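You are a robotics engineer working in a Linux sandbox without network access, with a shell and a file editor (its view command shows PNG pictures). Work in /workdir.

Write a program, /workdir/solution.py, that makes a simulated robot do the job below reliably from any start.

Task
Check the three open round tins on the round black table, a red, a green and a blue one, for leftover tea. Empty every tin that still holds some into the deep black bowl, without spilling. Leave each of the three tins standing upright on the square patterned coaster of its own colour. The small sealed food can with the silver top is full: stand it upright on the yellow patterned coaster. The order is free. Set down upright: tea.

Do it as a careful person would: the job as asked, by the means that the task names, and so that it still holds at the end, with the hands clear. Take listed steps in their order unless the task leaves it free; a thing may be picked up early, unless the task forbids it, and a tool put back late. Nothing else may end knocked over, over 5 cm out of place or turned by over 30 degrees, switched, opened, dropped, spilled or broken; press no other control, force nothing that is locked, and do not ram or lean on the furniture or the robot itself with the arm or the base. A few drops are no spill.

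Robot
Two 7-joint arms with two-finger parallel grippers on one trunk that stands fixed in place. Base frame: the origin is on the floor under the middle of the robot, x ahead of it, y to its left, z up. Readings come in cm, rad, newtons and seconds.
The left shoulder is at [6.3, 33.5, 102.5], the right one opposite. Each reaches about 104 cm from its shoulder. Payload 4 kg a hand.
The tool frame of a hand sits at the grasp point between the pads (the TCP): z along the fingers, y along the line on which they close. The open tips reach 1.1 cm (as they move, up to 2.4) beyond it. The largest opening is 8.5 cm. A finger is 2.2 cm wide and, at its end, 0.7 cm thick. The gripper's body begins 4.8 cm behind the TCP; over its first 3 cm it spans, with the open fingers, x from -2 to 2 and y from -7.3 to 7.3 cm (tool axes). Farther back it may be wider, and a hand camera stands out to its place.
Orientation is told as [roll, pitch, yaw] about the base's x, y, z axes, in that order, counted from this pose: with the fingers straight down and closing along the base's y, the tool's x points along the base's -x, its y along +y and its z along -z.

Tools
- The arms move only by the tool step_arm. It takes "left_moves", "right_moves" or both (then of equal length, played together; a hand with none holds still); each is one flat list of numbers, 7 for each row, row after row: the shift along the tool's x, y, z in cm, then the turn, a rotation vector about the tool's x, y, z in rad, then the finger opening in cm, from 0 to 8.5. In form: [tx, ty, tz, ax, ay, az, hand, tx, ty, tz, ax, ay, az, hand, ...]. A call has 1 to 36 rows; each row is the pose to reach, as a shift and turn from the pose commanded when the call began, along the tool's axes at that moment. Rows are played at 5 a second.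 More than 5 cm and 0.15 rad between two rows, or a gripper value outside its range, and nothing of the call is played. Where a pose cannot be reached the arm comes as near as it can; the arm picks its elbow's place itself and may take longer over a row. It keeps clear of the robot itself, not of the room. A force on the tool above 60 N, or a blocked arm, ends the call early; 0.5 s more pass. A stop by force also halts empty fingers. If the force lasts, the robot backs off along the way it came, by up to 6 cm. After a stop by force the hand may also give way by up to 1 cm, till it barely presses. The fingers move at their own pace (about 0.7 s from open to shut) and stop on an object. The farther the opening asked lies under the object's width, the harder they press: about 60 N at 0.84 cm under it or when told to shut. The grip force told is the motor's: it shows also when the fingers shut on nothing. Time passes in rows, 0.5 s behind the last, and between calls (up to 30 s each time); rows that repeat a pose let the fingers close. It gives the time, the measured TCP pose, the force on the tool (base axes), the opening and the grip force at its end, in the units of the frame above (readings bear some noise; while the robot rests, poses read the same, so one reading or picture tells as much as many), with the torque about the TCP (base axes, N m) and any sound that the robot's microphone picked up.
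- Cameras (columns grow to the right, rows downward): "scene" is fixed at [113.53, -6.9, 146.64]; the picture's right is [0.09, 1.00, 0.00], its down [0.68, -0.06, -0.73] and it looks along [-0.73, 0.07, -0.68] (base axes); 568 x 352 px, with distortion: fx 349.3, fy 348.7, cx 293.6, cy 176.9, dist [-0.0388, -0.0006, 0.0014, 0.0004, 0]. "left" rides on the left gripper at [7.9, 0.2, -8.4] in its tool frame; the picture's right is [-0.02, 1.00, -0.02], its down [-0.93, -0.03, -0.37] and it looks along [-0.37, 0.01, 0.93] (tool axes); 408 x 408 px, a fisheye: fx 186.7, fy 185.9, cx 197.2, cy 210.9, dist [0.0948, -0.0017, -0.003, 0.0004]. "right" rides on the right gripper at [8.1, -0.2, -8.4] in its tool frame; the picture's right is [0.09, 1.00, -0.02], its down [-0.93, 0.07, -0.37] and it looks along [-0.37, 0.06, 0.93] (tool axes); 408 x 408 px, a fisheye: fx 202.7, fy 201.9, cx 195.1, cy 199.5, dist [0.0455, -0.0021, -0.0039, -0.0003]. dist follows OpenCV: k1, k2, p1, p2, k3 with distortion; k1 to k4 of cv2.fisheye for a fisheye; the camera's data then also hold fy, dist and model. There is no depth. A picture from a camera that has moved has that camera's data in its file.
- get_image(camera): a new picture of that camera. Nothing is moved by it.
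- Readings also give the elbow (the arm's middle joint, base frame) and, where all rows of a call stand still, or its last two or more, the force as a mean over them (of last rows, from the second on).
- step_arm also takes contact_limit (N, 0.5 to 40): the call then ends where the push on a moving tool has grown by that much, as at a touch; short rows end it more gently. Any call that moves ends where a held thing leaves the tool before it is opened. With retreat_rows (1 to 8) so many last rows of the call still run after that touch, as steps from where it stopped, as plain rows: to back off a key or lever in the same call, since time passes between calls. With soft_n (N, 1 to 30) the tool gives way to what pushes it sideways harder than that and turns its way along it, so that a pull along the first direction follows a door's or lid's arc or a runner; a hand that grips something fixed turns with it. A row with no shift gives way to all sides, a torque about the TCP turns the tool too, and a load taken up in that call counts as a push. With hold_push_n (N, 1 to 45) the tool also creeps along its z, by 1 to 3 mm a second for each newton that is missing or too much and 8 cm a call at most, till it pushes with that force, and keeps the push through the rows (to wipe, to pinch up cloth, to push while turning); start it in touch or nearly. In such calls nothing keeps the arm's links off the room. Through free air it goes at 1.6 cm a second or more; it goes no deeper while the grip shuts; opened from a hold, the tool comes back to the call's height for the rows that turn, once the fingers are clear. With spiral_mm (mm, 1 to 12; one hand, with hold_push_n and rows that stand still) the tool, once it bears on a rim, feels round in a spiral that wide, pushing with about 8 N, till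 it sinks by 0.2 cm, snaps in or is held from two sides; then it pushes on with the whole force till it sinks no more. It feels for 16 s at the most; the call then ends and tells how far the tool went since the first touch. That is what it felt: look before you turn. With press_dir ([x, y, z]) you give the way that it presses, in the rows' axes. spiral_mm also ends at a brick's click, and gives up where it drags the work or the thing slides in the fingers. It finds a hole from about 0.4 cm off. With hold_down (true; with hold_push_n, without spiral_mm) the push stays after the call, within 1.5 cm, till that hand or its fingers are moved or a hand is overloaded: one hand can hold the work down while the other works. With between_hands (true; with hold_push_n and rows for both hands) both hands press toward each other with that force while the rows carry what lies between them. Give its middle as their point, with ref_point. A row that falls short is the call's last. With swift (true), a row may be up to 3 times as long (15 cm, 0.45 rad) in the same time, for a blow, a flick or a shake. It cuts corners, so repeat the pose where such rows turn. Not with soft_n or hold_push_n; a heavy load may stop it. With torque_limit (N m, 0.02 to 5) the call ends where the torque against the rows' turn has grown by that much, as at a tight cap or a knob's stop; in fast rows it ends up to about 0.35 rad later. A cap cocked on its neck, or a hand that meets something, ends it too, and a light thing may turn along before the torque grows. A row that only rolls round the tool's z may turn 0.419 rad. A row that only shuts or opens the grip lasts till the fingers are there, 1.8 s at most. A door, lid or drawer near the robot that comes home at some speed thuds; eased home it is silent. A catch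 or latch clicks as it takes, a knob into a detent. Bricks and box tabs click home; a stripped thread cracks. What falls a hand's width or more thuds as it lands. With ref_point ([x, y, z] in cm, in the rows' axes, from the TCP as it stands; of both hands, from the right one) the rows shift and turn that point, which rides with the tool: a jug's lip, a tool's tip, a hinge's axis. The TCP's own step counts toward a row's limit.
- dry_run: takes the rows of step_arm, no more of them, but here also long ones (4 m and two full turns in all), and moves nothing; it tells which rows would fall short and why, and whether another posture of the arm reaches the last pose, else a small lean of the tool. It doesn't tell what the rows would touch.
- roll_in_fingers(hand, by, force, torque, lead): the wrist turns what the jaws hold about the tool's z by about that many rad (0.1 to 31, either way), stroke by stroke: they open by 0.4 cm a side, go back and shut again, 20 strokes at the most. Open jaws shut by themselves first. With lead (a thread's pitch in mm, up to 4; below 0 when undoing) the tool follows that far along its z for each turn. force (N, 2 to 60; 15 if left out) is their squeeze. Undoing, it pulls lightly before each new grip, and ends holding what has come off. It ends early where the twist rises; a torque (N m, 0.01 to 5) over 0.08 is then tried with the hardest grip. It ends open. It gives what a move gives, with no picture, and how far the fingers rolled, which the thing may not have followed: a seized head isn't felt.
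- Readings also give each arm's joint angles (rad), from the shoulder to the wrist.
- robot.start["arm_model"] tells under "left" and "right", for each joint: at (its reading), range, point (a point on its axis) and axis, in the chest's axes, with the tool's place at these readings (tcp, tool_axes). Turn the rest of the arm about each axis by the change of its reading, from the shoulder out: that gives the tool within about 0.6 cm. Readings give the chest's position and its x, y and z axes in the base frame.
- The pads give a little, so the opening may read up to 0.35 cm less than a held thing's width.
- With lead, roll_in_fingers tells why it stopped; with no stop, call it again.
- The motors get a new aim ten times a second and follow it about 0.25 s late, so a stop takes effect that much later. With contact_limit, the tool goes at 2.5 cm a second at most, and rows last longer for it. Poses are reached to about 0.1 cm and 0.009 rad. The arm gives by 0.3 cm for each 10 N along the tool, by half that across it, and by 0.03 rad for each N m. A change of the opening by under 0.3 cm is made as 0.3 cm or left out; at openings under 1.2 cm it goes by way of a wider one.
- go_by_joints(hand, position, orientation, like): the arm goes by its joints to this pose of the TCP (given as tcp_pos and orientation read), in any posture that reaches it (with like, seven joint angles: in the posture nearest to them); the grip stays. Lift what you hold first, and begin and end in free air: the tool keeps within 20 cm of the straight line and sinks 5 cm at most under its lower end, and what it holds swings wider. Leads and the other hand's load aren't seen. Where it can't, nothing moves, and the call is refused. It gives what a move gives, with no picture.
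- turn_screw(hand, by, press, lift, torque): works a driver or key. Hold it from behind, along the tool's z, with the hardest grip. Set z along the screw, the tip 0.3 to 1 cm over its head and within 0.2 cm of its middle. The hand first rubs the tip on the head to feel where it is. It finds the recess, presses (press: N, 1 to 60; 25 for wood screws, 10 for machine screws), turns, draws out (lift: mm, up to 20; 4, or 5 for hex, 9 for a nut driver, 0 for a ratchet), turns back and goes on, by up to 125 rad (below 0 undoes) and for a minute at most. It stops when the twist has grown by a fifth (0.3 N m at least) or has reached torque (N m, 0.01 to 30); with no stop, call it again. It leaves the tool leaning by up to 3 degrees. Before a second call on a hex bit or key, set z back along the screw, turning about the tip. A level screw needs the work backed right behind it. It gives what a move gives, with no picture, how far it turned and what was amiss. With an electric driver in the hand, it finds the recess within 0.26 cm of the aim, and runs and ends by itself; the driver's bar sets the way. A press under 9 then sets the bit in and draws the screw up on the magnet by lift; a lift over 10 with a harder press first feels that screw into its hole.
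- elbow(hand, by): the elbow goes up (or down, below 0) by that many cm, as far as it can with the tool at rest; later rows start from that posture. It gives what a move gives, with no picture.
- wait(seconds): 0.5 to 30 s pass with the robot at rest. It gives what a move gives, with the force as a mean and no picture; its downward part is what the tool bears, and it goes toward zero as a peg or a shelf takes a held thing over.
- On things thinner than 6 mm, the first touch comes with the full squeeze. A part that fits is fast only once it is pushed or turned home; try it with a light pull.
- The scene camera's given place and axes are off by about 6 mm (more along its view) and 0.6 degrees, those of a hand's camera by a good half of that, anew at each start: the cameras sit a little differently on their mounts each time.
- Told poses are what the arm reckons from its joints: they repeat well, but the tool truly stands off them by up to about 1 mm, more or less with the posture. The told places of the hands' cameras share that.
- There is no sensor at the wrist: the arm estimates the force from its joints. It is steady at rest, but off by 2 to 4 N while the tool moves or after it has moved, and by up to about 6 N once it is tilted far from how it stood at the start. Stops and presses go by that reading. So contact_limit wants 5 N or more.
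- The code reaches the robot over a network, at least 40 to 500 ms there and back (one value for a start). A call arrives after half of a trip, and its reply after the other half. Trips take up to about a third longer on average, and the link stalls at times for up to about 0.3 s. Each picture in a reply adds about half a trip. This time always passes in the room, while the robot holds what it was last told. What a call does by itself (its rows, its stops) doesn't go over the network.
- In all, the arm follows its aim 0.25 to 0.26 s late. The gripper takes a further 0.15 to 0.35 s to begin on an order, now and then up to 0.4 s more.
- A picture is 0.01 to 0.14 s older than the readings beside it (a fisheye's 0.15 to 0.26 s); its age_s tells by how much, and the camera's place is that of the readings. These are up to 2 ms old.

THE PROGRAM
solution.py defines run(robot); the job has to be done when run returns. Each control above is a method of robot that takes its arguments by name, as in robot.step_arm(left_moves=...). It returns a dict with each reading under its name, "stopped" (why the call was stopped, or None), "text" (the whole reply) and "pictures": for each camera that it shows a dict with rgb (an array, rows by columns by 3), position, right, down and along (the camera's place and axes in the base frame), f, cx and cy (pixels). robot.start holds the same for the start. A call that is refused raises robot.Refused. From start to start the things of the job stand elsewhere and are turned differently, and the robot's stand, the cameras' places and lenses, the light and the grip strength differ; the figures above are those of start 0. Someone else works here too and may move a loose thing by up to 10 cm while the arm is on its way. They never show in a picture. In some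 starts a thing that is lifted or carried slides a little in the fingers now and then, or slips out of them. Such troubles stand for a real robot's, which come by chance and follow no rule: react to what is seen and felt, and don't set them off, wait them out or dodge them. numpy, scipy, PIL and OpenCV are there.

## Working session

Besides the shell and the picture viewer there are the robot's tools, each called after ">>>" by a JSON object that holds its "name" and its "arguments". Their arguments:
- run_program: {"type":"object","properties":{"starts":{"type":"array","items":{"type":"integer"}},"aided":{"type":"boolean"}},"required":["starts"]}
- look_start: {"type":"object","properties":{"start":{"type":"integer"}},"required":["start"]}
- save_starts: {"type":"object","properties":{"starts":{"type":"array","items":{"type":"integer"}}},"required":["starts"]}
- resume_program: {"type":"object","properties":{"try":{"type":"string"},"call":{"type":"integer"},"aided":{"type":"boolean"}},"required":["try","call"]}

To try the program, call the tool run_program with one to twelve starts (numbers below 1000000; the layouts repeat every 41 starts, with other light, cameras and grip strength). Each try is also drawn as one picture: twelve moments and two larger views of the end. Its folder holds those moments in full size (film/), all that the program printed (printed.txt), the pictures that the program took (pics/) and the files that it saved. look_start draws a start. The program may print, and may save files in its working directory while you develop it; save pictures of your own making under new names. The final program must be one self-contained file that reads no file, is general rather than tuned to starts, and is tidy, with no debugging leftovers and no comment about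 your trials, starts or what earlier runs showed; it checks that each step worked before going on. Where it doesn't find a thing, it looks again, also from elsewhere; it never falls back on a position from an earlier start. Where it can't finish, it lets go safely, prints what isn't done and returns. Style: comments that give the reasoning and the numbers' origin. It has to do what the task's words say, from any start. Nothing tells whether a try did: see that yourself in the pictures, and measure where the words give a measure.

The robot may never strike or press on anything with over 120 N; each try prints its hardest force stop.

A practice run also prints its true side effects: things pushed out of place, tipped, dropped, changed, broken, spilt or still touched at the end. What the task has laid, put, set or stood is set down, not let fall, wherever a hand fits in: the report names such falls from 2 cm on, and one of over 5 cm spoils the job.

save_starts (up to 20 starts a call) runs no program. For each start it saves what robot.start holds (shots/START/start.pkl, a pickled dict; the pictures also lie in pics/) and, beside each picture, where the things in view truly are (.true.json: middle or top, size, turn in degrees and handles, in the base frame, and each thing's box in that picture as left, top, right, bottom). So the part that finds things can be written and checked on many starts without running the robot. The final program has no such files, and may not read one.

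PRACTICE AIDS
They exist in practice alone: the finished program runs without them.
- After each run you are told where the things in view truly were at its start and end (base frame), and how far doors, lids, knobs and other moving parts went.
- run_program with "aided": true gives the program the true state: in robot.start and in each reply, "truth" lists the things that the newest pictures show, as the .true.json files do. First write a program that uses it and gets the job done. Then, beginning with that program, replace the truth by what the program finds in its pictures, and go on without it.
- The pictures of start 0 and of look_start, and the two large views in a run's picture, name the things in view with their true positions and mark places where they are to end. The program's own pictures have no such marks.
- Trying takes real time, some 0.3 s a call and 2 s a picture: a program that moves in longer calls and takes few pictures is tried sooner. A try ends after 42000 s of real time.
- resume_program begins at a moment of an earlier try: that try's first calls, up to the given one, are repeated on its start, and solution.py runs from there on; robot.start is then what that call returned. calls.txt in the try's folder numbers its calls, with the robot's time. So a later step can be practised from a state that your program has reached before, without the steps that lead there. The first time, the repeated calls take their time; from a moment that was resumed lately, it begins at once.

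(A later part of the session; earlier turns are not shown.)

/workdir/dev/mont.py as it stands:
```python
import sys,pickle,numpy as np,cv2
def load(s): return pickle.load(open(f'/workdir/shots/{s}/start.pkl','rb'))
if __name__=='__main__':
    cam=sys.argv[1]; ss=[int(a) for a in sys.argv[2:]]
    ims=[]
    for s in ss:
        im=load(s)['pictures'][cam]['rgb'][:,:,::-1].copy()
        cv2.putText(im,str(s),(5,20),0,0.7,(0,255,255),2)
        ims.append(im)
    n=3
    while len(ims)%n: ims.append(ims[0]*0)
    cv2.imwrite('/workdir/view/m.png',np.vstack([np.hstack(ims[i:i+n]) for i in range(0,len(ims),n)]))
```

View /workdir/view/m1.png

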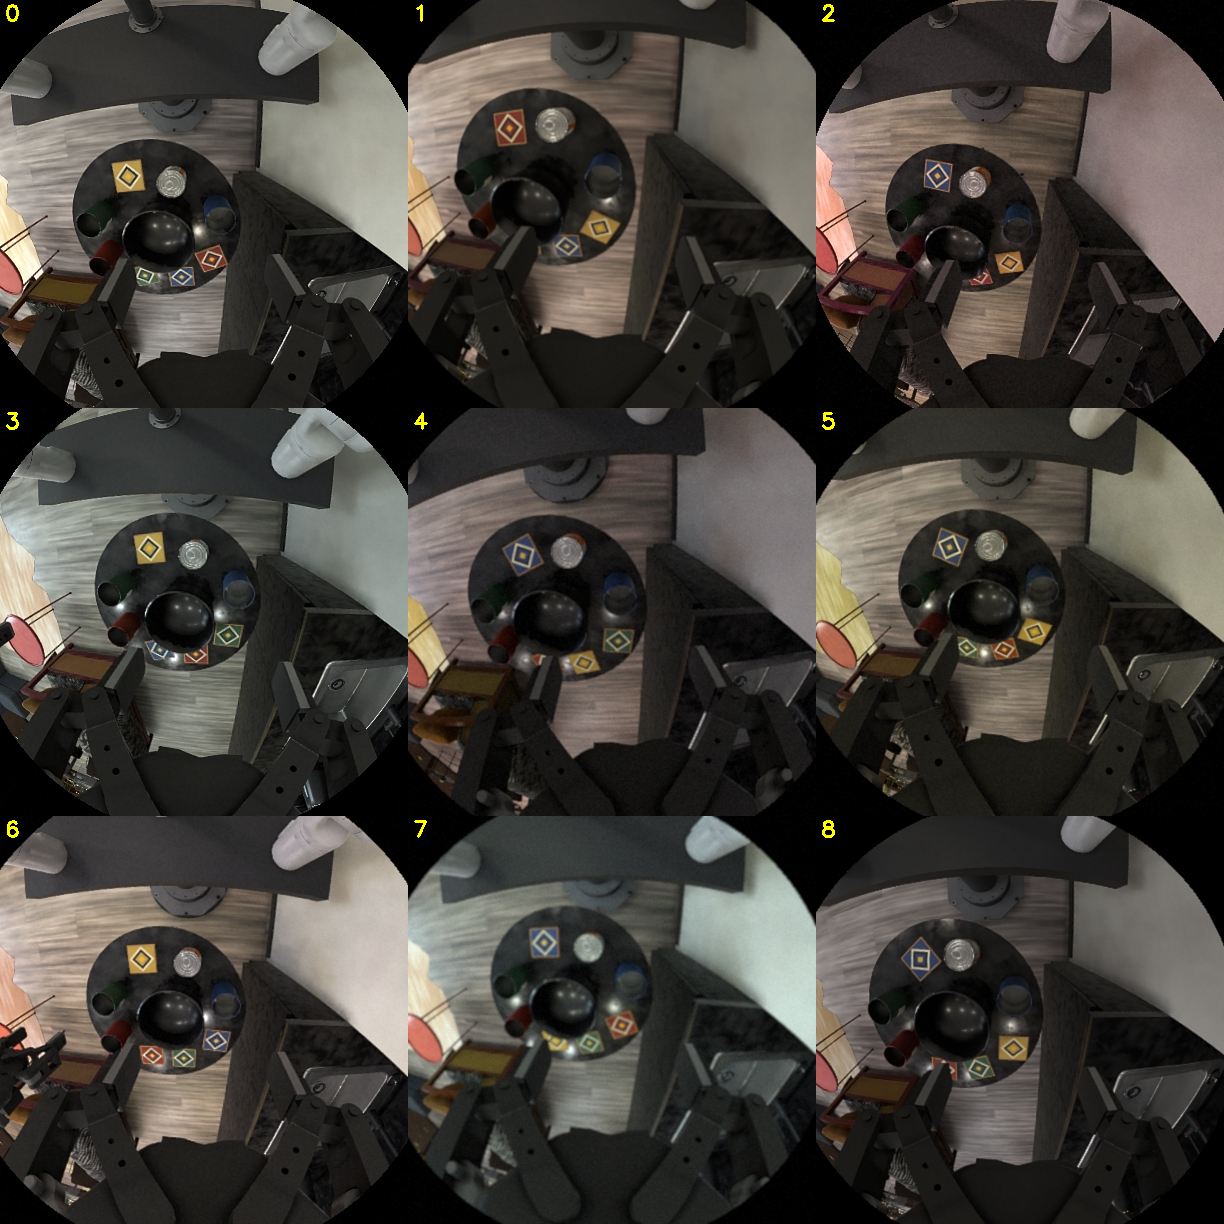

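View /workdir/view/m2.png

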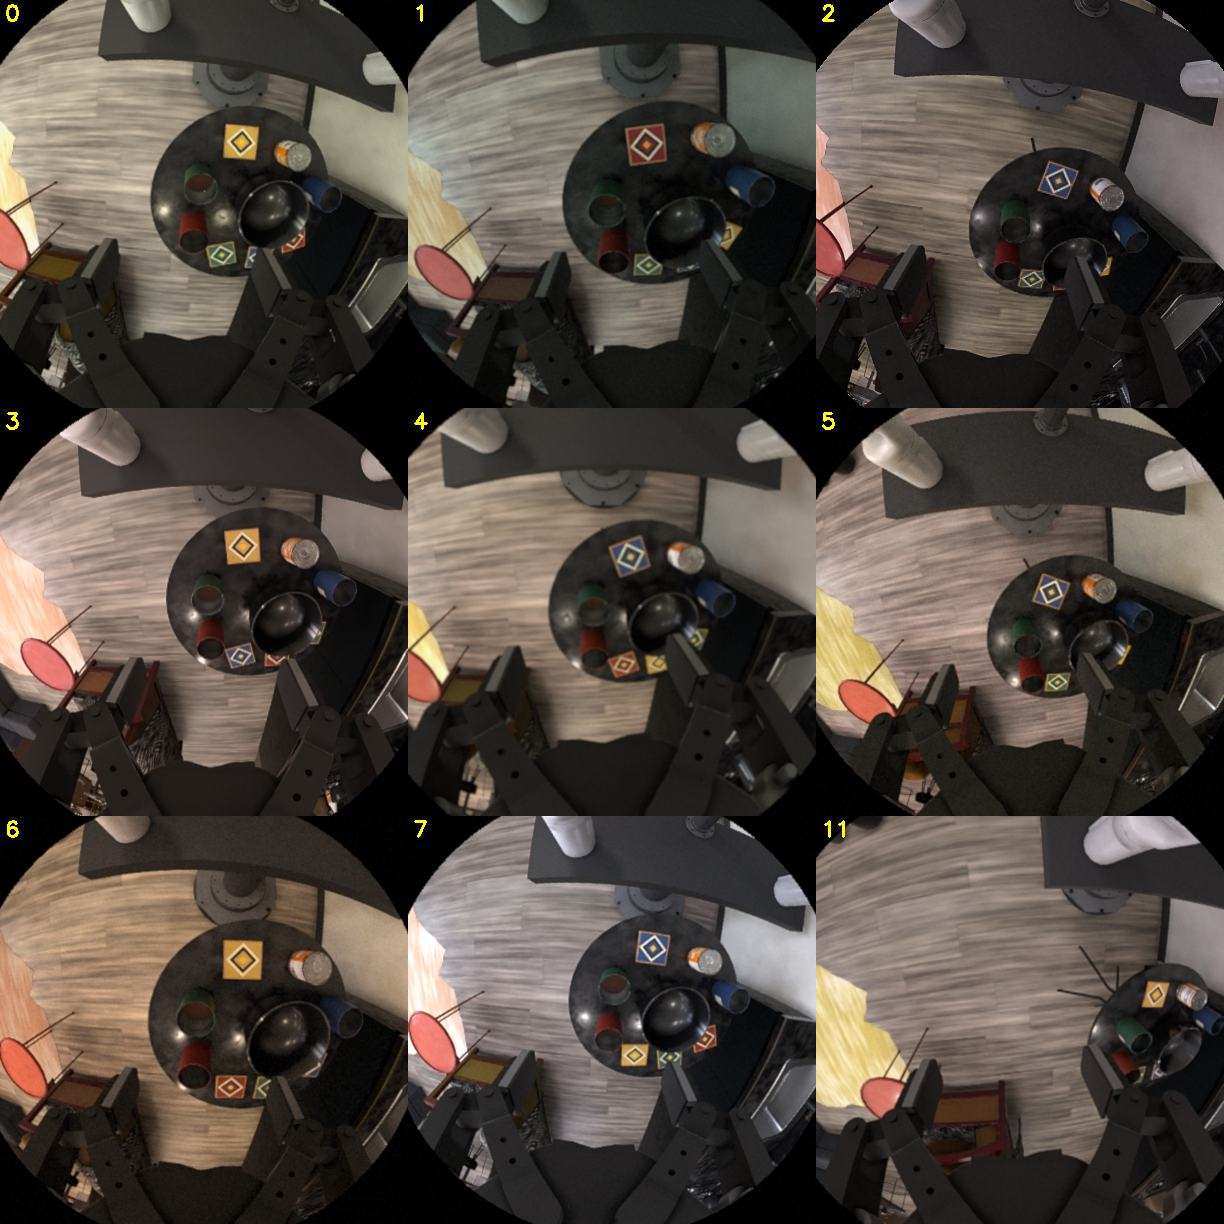

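View /workdir/view/m.png

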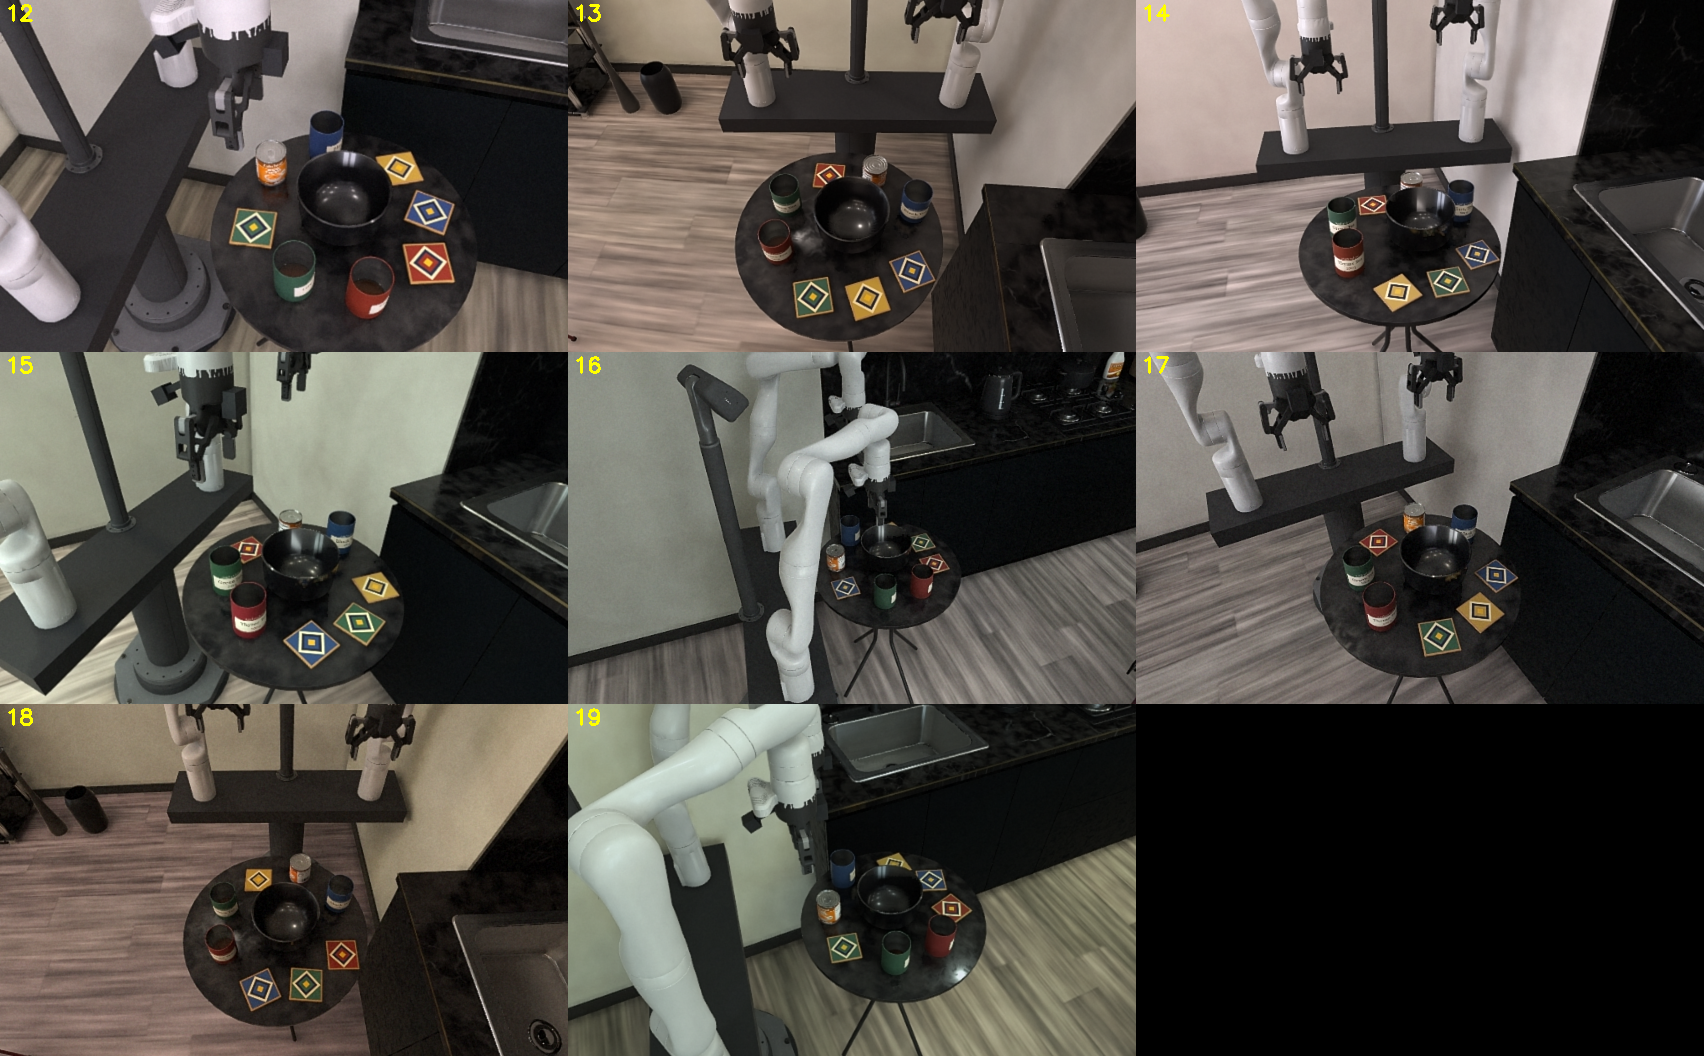

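```bash
cd /workdir; python3 - <<'E'
import sys; sys.path.insert(0,'dev')
from mont import *
def g(im): return (255*(im/255.)**0.6).astype(np.uint8)
a=load(12)['pictures']['scene']['rgb'][100:340,200:490,::-1]
b=load(1)['pictures']['scene']['rgb'][110:350,180:470,::-1]
c=load(1)['pictures']['left']['rgb'][60:300,0:290,::-1]
d=load(6)['pictures']['right']['rgb'][80:320,110:400,::-1]
m=np.vstack([np.hstack([a,b]),np.hstack([c,d])])
cv2.imwrite('view/m.png',cv2.resize(g(m),None,fx=2.6,fy=2.6,interpolation=cv2.INTER_CUBIC))
E
```

```text
(no output)
```

View /workdir/view/m.png

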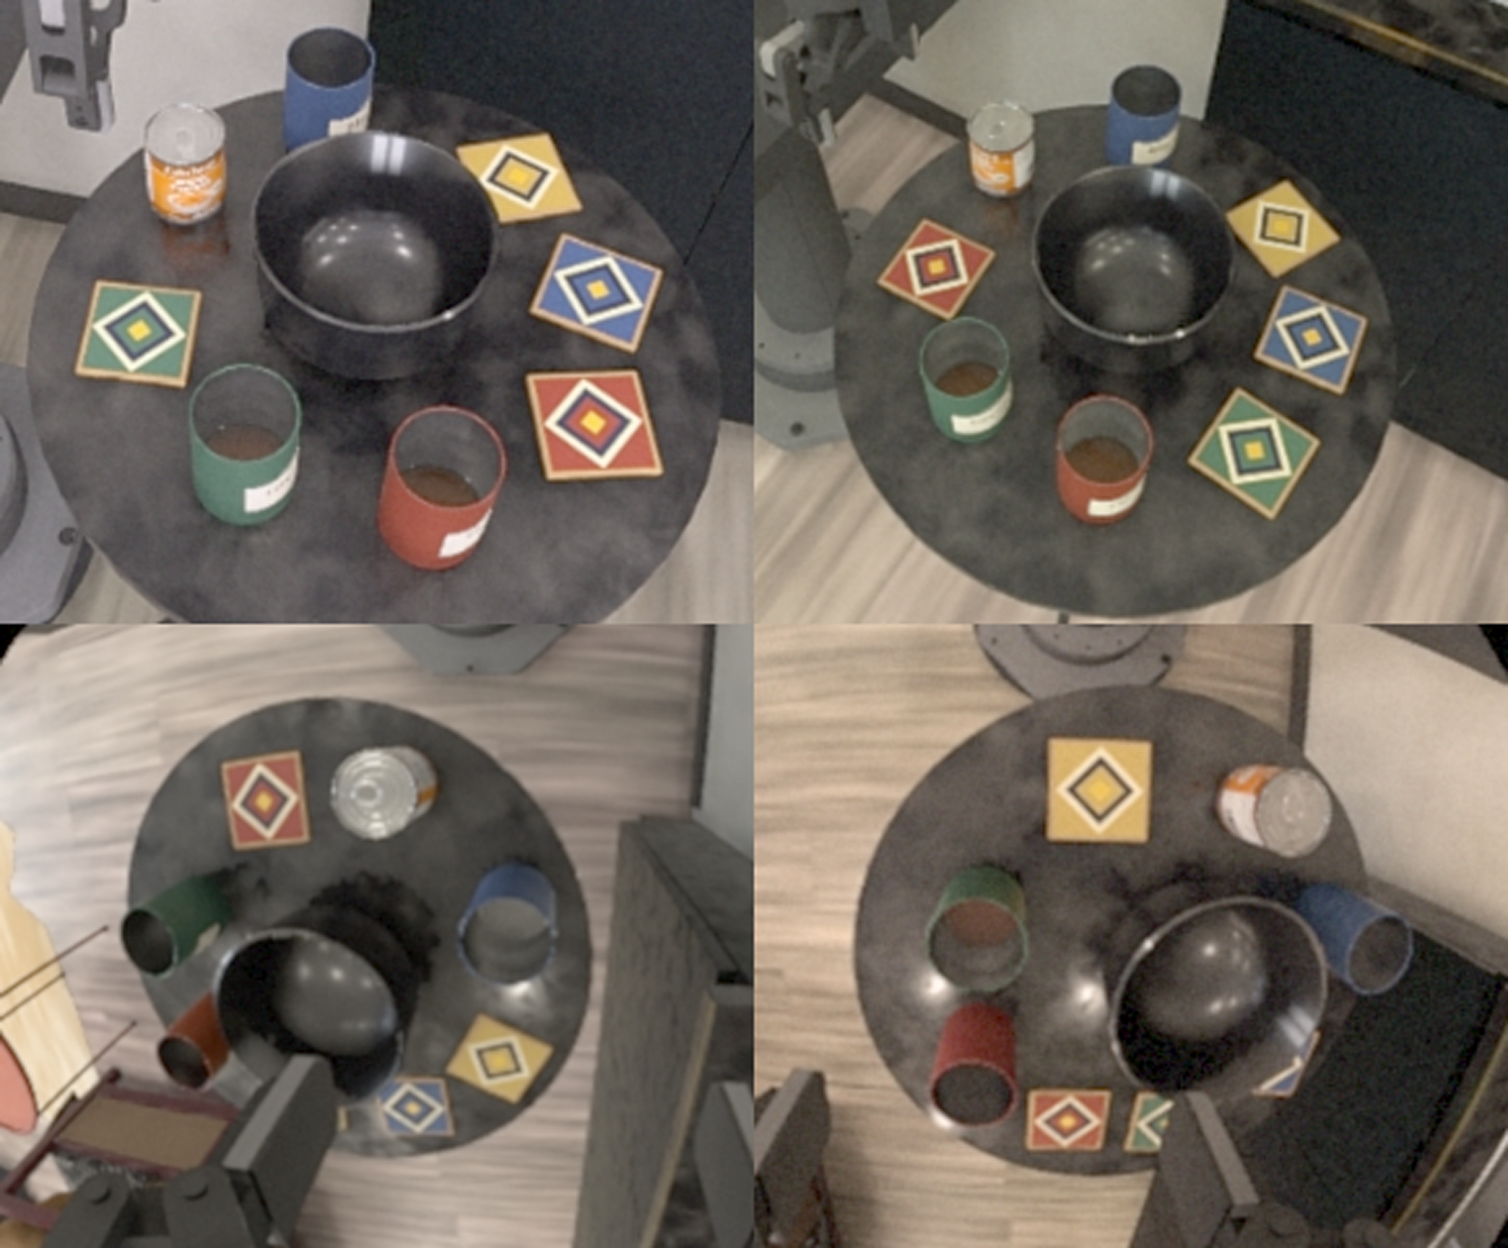

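```bash
cd /workdir; cat > dev/geo.py <<'E'
import numpy as np, cv2, pickle, json
from scipy.spatial.transform import Rotation as Rot
def load(s): return pickle.load(open(f'/workdir/shots/{s}/start.pkl','rb'))
def truth(s): return json.load(open(f'/workdir/shots/{s}/pics/000_scene.true.json'))['things']
def proj(c,P):
    P=np.asarray(P,float); R=np.array([c['right'],c['down'],c['along']])
    q=(P-np.array(c['position']))@R.T
    d=c['dist']
    if c['model']=='fisheye':
        r=np.hypot(q[...,0],q[...,1])+1e-9; t=np.arctan2(r,q[...,2]); t2=t*t
        td=t*(1+t2*(d[0]+t2*(d[1]+t2*(d[2]+t2*d[3]))))
        x=q[...,0]*td/r;y=q[...,1]*td/r
    else:
        a=q[...,0]/q[...,2];b=q[...,1]/q[...,2];r2=a*a+b*b
        k=1+r2*(d[0]+r2*(d[1]+r2*d[4]))
        x=a*k+2*d[2]*a*b+d[3]*(r2+2*a*a);y=b*k+d[2]*(r2+2*b*b)+2*d[3]*a*b
    return np.stack([c['cx']+c['f']*x,c['cy']+c['fy']*y],-1)
def toolR(o): return Rot.from_euler('xyz',o).as_matrix()@np.diag([-1.,1,-1])
def gam(im,g=0.6): return (255*(im/255.)**g).astype(np.uint8)
E
python3 - <<'E'
import sys; sys.path.insert(0,'dev')
from geo import *
ims=[]
for s in (8,15,19,7,16,10):
    d=load(s); c=d['pictures']['scene']; p=np.array(d['right_tcp_pos']); R=toolR(d['right_orientation'])
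    xs=np.arange(-14,14,0.05); zs=np.arange(-26,4,0.05)
    X,Z=np.meshgrid(xs,zs)
    P=p+np.stack([X,0*X,Z],-1)@R.T
    uv=proj(c,P).astype(np.float32)
    im=gam(cv2.remap(c['rgb'][:,:,::-1],uv[...,0],uv[...,1],cv2.INTER_CUBIC))
    o=im.copy()
    for x in range(-14,14,2): cv2.line(o,(int((x+14)*20),0),(int((x+14)*20),600),(0,255,255) if x else (0,0,255),1)
    for z in range(-26,4,2): cv2.line(o,(0,int((z+26)*20)),(600,int((z+26)*20)),(0,255,255) if z%10 else (0,0,255),1)
    im=cv2.addWeighted(im,.75,o,.25,0)
    v=(c['position']-p)@R; cv2.putText(im,f'{s} {np.round(v/np.linalg.norm(v),2)}',(5,20),0,.6,(255,255,0),2)
    ims.append(im)
cv2.imwrite('view/m.png',np.vstack([np.hstack(ims[:3]),np.hstack(ims[3:])]))
for s in range(20):
    t=truth(s); b=[o for o in t if 'bowl' in o['name']][0]
    print(s,b['centre'],b['foot_top_z'],sorted({tuple(o['size']) for o in t})==sorted({tuple(o['size']) for o in truth(0)}),len(t),[round(float(np.hypot(*(np.array(o['centre'])-b['centre'])[:2])),1) for o in t], 'Rmax',max(round(float(np.hypot(o['centre'][0]-6,o['centre'][1]+33)),1) for o in t))
E
```

```text
0 [53.1, 1.4, 78.1] [72.6, 83.6] True 9 [21.2, 0.0, 19.4, 19.7, 21.7, 17.0, 20.7, 15.6, 18.4] Rmax 77.6
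1 [59.6, -2.9, 78.1] [72.6, 83.7] True 9 [18.1, 0.0, 19.9, 18.4, 18.8, 20.1, 18.5, 21.3, 19.2] Rmax 79.8
2 [62.6, 5.0, 78.3] [72.8, 83.9] True 9 [19.1, 0.0, 16.9, 20.1, 18.5, 19.2, 21.5, 20.5, 17.6] Rmax 84.7
3 [50.8, 8.0, 78.5] [73.0, 84.0] True 9 [20.9, 0.0, 18.0, 21.3, 16.4, 17.5, 19.9, 18.1, 21.3] Rmax 76.9
4 [55.0, 7.0, 77.1] [71.6, 82.6] True 9 [20.3, 0.0, 22.1, 18.5, 20.6, 17.9, 17.4, 17.7, 21.4] Rmax 83.5
5 [56.9, 11.3, 78.1] [72.5, 83.6] True 9 [22.2, 0.0, 20.1, 20.9, 22.3, 15.8, 19.3, 16.7, 18.1] Rmax 85.8
6 [53.4, 4.3, 77.2] [71.7, 82.8] True 9 [22.2, 0.0, 22.7, 20.5, 21.1, 15.9, 18.7, 16.4, 18.5] Rmax 79.3
7 [51.4, -3.1, 77.9] [72.4, 83.5] True 9 [18.5, 0.0, 19.4, 18.3, 19.0, 19.6, 18.6, 17.9, 19.5] Rmax 72.7
8 [54.0, 4.4, 78.6] [73.1, 84.1] True 9 [21.9, 0.0, 22.7, 20.6, 20.2, 16.2, 18.7, 16.9, 18.8] Rmax 79.3
9 [61.8, 4.4, 77.8] [72.3, 83.3] True 9 [18.9, 0.0, 18.8, 19.6, 17.4, 19.4, 20.9, 21.1, 18.6] Rmax 84.2
10 [47.0, -7.8, 78.7] [73.1, 84.2] True 9 [19.1, 0.0, 19.3, 18.6, 18.7, 19.0, 19.9, 19.4, 19.6] Rmax 67.1
11 [63.7, -2.0, 77.3] [71.7, 82.8] True 9 [19.3, 0.0, 20.0, 18.8, 20.3, 18.7, 19.1, 17.9, 18.8] Rmax 84.4
12 [55.2, -1.6, 77.5] [72.0, 83.0] True 9 [19.1, 0.0, 20.3, 18.3, 18.6, 19.0, 19.6, 19.0, 19.8] Rmax 77.3
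13 [55.0, -2.4, 77.0] [71.5, 82.5] True 9 [19.8, 0.0, 18.4, 19.0, 21.1, 18.2, 19.8, 17.2, 19.6] Rmax 76.7
14 [59.4, 4.2, 78.0] [72.5, 83.5] True 9 [21.8, 0.0, 20.5, 21.7, 18.1, 16.4, 16.9, 18.6, 21.1] Rmax 82.2
15 [52.0, 2.4, 77.3] [71.8, 82.8] True 9 [18.0, 0.0, 19.0, 18.2, 18.6, 20.2, 18.5, 19.3, 19.8] Rmax 77.2
16 [46.7, 14.1, 78.3] [72.8, 83.8] True 9 [19.5, 0.0, 18.7, 20.1, 18.1, 18.7, 20.6, 19.2, 17.7] Rmax 79.4
17 [63.2, 8.3, 77.4] [71.8, 82.9] True 9 [19.5, 0.0, 21.5, 20.6, 19.2, 18.8, 17.6, 20.7, 16.7] Rmax 86.9
18 [63.8, -1.1, 76.8] [71.3, 82.3] True 9 [19.2, 0.0, 18.6, 19.4, 18.2, 18.9, 19.8, 19.7, 19.6] Rmax 83.9
19 [60.9, 2.2, 77.6] [72.1, 83.1] True 9 [18.6, 0.0, 19.4, 18.3, 18.7, 19.5, 19.2, 18.0, 19.7] Rmax 84.3
```

View /workdir/view/m.png

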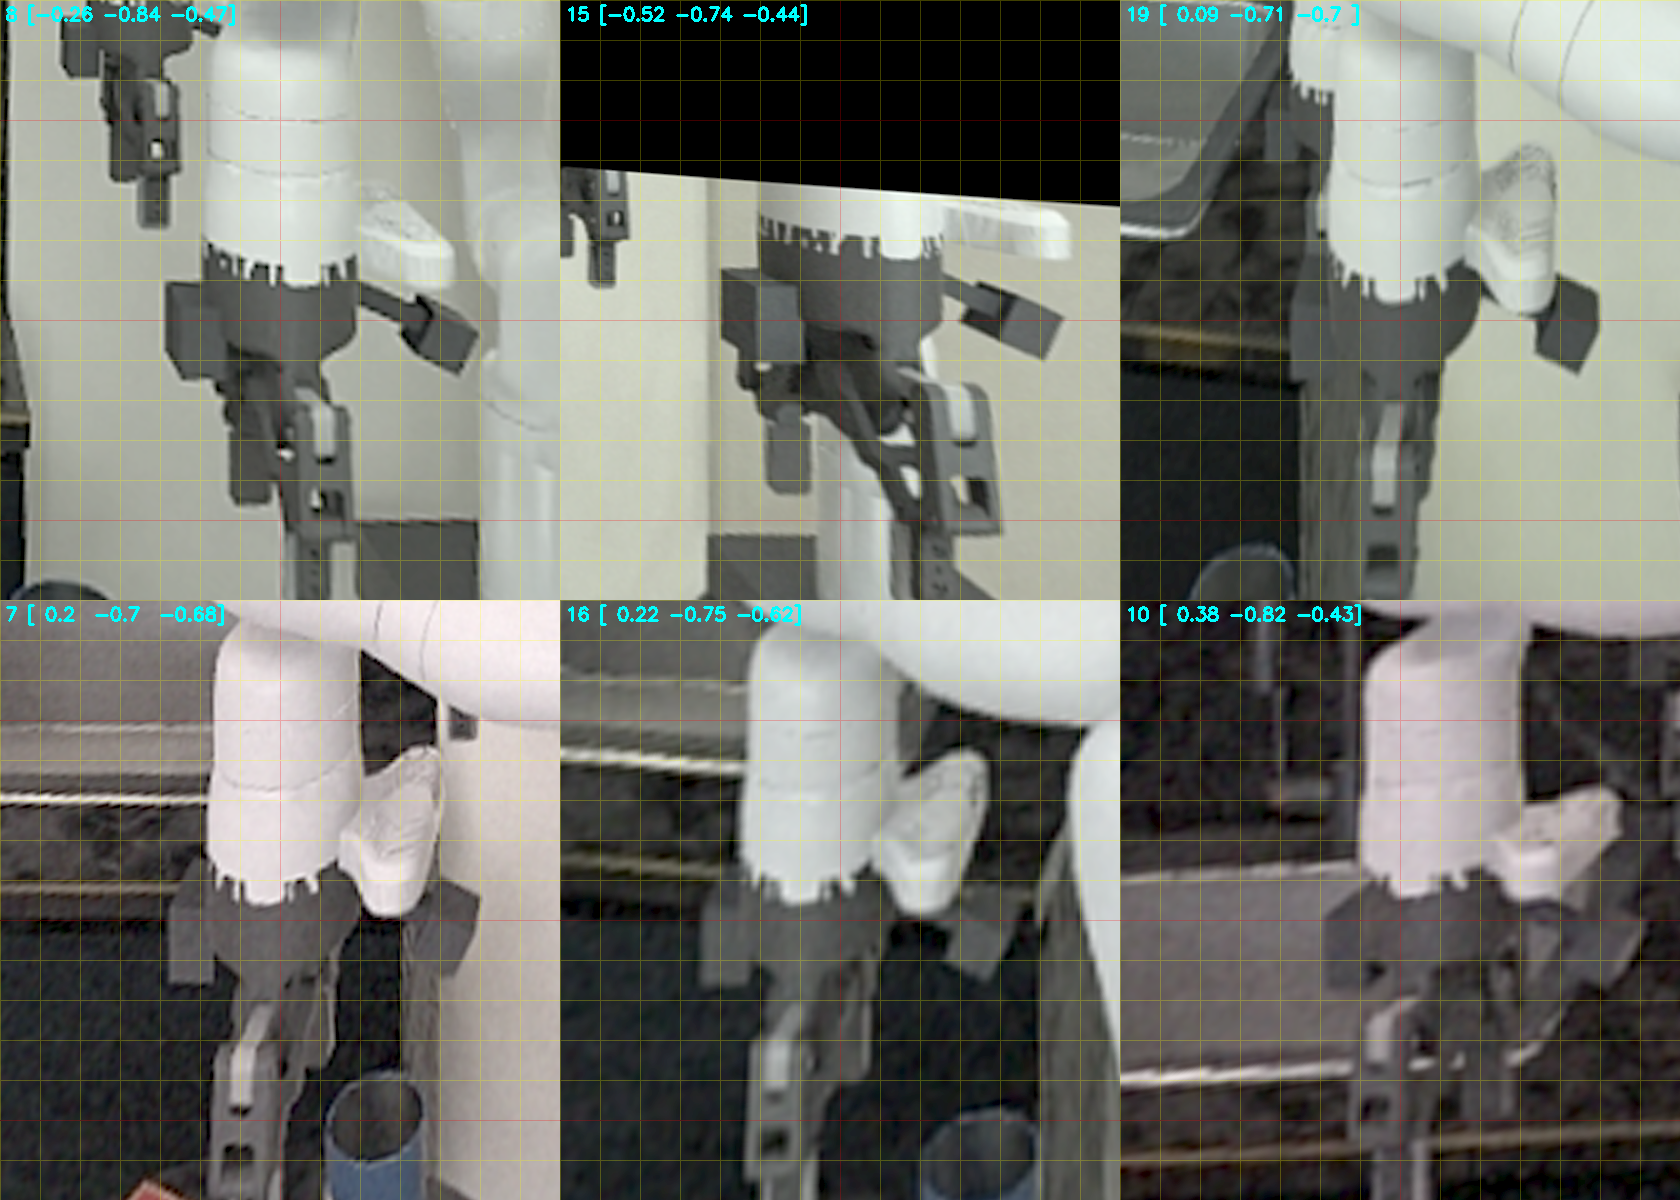

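```bash
cd /workdir; cat > solution.py <<'E'
import numpy as np, time
from scipy.spatial.transform import Rotation as Rot
D=np.radians
def axes(psi,al):
    z=np.array([np.sin(al)*np.cos(psi),np.sin(al)*np.sin(psi),-np.cos(al)])
    x=np.array([np.cos(al)*np.cos(psi),np.cos(al)*np.sin(psi),np.sin(al)])
    return np.stack([x,np.cross(z,x),z],1)
class Arm:
    def __init__(s,robot,h):
        s.r=robot;s.h=h;st=robot.start
        s.p=np.array(st[h+'_tcp_pos']);s.R=Rot.from_euler('xyz',st[h+'_orientation']).as_matrix()@np.diag([-1.,1,-1])
        s.q=np.r_[s.p,np.pi*(1 if h=='right' else -1),0];s.o=8.5
    def rows(s,qs,o):
        out=[]
        for q in qs:
            out+=list(s.R.T@(q[:3]-s.p))+list(Rot.from_matrix(s.R.T@axes(*q[3:])).as_rotvec())+[o]
        return [float(v) for v in out]
    def play(s,qs,o=None,**k):
        if o is not None: s.o=o
        for i in range(0,len(qs),36):
            c=qs[i:i+36]
            r=s.r.step_arm(**{s.h+'_moves':s.rows(c,s.o)},**k)
            s.q=np.array(c[-1]);s.p=s.q[:3].copy();s.R=axes(*s.q[3:])
            Rm=Rot.from_euler('xyz',r[s.h+'_orientation']).as_matrix()@np.diag([-1.,1,-1])
            print(s.h,r['time_s'],np.round(s.q,2),'err',np.round(r[s.h+'_tcp_pos']-s.p,2),round(Rot.from_matrix(Rm.T@s.R).magnitude(),3),r[s.h+'_joint angles'],r[s.h+'_elbow'],r[s.h+'_force'],r[s.h+'_opening'],r['stopped'],list(r['pictures']))
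        return r
    def go(s,q,v=3,w=.12,**k):
        q=np.array(q,float);d=q-s.q
        n=int(max(np.linalg.norm(d[:3])/v,np.linalg.norm(d[3:])/w))+1
        return s.play([s.q+d*(i+1)/n for i in range(n)],**k)
def run(robot):
    T={t['name']:t for t in robot.start['truth']}
    R=Arm(robot,'right');L=Arm(robot,'left')
    b=np.array(T['deep bowl']['centre']);t=np.array(T['thyme tea caddy']['centre']);z=T['deep bowl']['foot_top_z'][0]
    r=L.go([30,28,128,D(-150),0]);print(r['text'])
    R.go([42,-8,105,D(30),D(15)]);r=robot.get_image(camera='right');print(r['text'],r.keys())
    al=D(30);psi=D(80)
    g=np.r_[t[:2],z+7.5,psi,al]
    r=robot.dry_run(right_moves=R.rows([g+[0,0,12,0,0],g,g+[50,0,0,0,0]],8.5));print(r)
    r=robot.dry_run(right_moves=R.rows([g+[0,0,12,0,0],g],8.5));print(r)
    R.go(g+[0,0,14,0,0]);robot.get_image(camera='right')
    R.go(g+[0,0,6,0,0]);robot.get_image(camera='right')
    r=R.go(g,v=1,contact_limit=8);print(r['text'])
    r=R.play([g],o=6.6);print(r['text']);robot.get_image(camera='right')
    r=R.go(g+[0,0,14,0,0],v=1.5);print(r['text']);r=robot.get_image(camera='right');print(r['truth'])
    def pose(th,psi):
        u=np.array([np.cos(psi),np.sin(psi),0]);up=np.array([0,0,1.])
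        a=up*np.cos(th)+u*np.sin(th);f=u*np.cos(th)-up*np.sin(th)
        lip=np.r_[b[:2],z+11+max(4.5,2+10*np.cos(th))]-2.5*u
        return np.r_[lip-3.8*f-2.5*a,psi,al-th]
    R.go(pose(0,psi),v=2)
    R.play([pose(D(35)*k,D(80+60*k)) for k in np.linspace(0,1,15)]);robot.get_image(camera='right')
    for a,c in ((35,60),(60,75),(75,90),(90,100),(100,110)):
        r=R.play([pose(D(k),D(140)) for k in np.linspace(a,c,10)]);print(r['text'][-200:]);r=robot.get_image(camera='right');print([x for x in r['truth'] if 'thyme' in x['name'] or 'bowl' in x['name']])
    robot.get_image(camera='left');robot.get_image(camera='scene')
    R.play([pose(D(k),D(140)) for k in np.linspace(110,35,15)])
    R.play([pose(D(35)*k,D(80+60*k)) for k in np.linspace(1,0,15)]);robot.get_image(camera='right')
    R.go(g+[0,0,14,0,0]);R.go(g+[0,0,1.5,0,0])
    r=R.go(g+[0,0,-1,0,0],v=.2,contact_limit=5);print(r['text'])
    r=robot.step_arm(right_moves=[0,0,0,0,0,0,6.6]*2);print(r['text'])
    r=robot.step_arm(right_moves=[0,0,0,0,0,0,8.5]);print(r['text'])
    R.p=np.array(r['right_tcp_pos']);R.q[:3]=R.p
    R.go(g+[0,0,14,0,0],v=1.5)
E
```

```text
(no output)
```

>>> {"name": "run_program", "arguments": {"starts": [12], "aided": true}}

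```text
start 12: the program ran to its end; ended at 62 s after 38 calls; force stops 0; side effects: caddy4 is still touched; picture: runs/002_start12/film.png
truly, at the start (base frame, cm): thyme tea caddy middle [62.8, -19.1, 77.0], turned 89.0 degrees; deep bowl middle [55.2, -1.6, 77.5], turned 28.0 degrees; carpet-pattern coaster middle [74.2, -8.8, 72.2], turned -76.0 degrees; green tea caddy middle [48.8, -18.7, 77.0], turned 89.0 degrees; carpet-pattern coaster middle [37.9, -8.3, 72.2], turned -85.0 degrees; black tea caddy middle [48.7, 16.3, 77.0], turned 89.0 degrees; carpet-pattern coaster middle [74.0, 3.8, 72.2], turned 76.0 degrees; can of vegetables middle [38.1, 6.7, 76.1], turned 24.0 degrees; carpet-pattern coaster middle [66.6, 14.6, 72.2], turned 113.0 degrees
truly, at the end (base frame, cm): thyme tea caddy middle [62.8, -19.1, 89.6], turned 89.0 degrees; deep bowl middle [55.2, -1.6, 77.5], turned 28.0 degrees; carpet-pattern coaster middle [74.2, -8.8, 72.2], turned -76.0 degrees; green tea caddy middle [48.8, -18.7, 77.0], turned 89.0 degrees; carpet-pattern coaster middle [37.9, -8.3, 72.2], turned -85.0 degrees; black tea caddy middle [48.7, 16.3, 77.0], turned 89.0 degrees; carpet-pattern coaster middle [74.0, 3.8, 72.2], turned 76.0 degrees; can of vegetables middle [38.1, 6.7, 76.1], turned 24.0 degrees; carpet-pattern coaster middle [66.6, 14.6, 72.2], turned 113.0 degrees; black side table middle [56.2, -3.9, 35.7], turned 89.0 degrees
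8]
left_elbow: [2.59, 33.7, 144.4]
right_tcp_pos: [62.84, -19.04, 79.58]
right_orientation: [-0.002, 0.524, -1.745]
right_force: [2.0, 1.7, 0.9]
right_torque: [-0.06, 0.29, 0.19]
right_opening: 7.48
right_grasp_force: 19.8
right_joint angles: [-0.382, 1.005, -0.66, 1.478, 0.042, 0.679, 1.379]
right_elbow: [38.49, -46.8, 125.3]
right joints allow a turn about the tool's z of: [5.236, -2.443]
chest position: [0.01, 0.02, 102.48]
chest axes: [[1.0, 0.0, 0.0], [0.0, 1.0, 0.0], [0.0, 0.0, 1.0]]
stopped in row 10 (right hand): the force on the tool changed by as much as was asked; the commanded pose now lies on the row's line, as far along as the tool got
time_s: 58.2
left_tcp_pos: [29.99, 27.98, 127.94]
left_orientation: [-0.002, -0.001, 0.522]
left_force: [0.5, 0.8, -0.3]
left_mean force: [0.52, 0.74, -0.31]
left_torque: [-0.01, 0.01, -0.14]
left_opening: 8.53
left_grasp_force: 0.1
left_joint angles: [0.058, -0.08, -0.12, 1.169, -0.01, 2.047, 2.438]
left_elbow: [2.59, 33.7, 144.4]
right_tcp_pos: [62.84, -19.04, 79.58]
right_orientation: [-0.002, 0.524, -1.745]
right_force: [2.0, 1.7, 0.8]
right_mean force: [2.01, 1.72, 0.71]
right_torque: [-0.05, 0.27, 0.17]
right_opening: 7.48
right_grasp_force: 19.5
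right_joint angles: [-0.382, 1.005, -0.66, 1.478, 0.042, 0.679, 1.379]
right_elbow: [38.5, -46.8, 125.43]
right joints allow a turn about the tool's z of: [5.236, -2.443]
chest position: [0.01, 0.02, 102.48]
chest axes: [[1.0, 0.0, 0.0], [0.0, 1.0, 0.0], [0.0, 0.0, 1.0]]
time_s: 59.5
left_tcp_pos: [29.99, 27.98, 127.94]
left_orientation: [-0.002, -0.001, 0.522]
left_force: [0.4, 0.7, -0.3]
left_mean force: [0.53, 0.72, -0.31]
left_torque: [0.0, -0.01, -0.14]
left_opening: 8.53
left_grasp_force: 0.1
left_joint angles: [0.058, -0.08, -0.12, 1.169, -0.01, 2.047, 2.438]
left_elbow: [2.59, 33.7, 144.4]
right_tcp_pos: [62.84, -19.04, 79.57]
right_orientation: [-0.002, 0.524, -1.745]
right_force: [1.9, 1.6, 0.5]
right_mean force: [1.93, 1.6, 0.52]
right_torque: [-0.1, 0.2, 0.17]
right_opening: 8.53
right_grasp_force: 0.1
right_joint angles: [-0.382, 1.005, -0.66, 1.478, 0.042, 0.679, 1.379]
right_elbow: [38.49, -46.79, 125.31]
right joints allow a turn about the tool's z of: [5.236, -2.443]
chest position: [0.01, 0.02, 102.48]
chest axes: [[1.0, 0.0, 0.0], [0.0, 1.0, 0.0], [0.0, 0.0, 1.0]]
right 62.2 [ 62.8  -19.1   93.5    1.4    0.52] err [-0.07 -0.08  0.05] 0.002 [-0.407, 0.798, -0.719, 1.367, -0.014, 0.963, 1.3] [33.09, -45.38, 132.21] [0.5, 1.0, -3.8] 7.48 None []
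```

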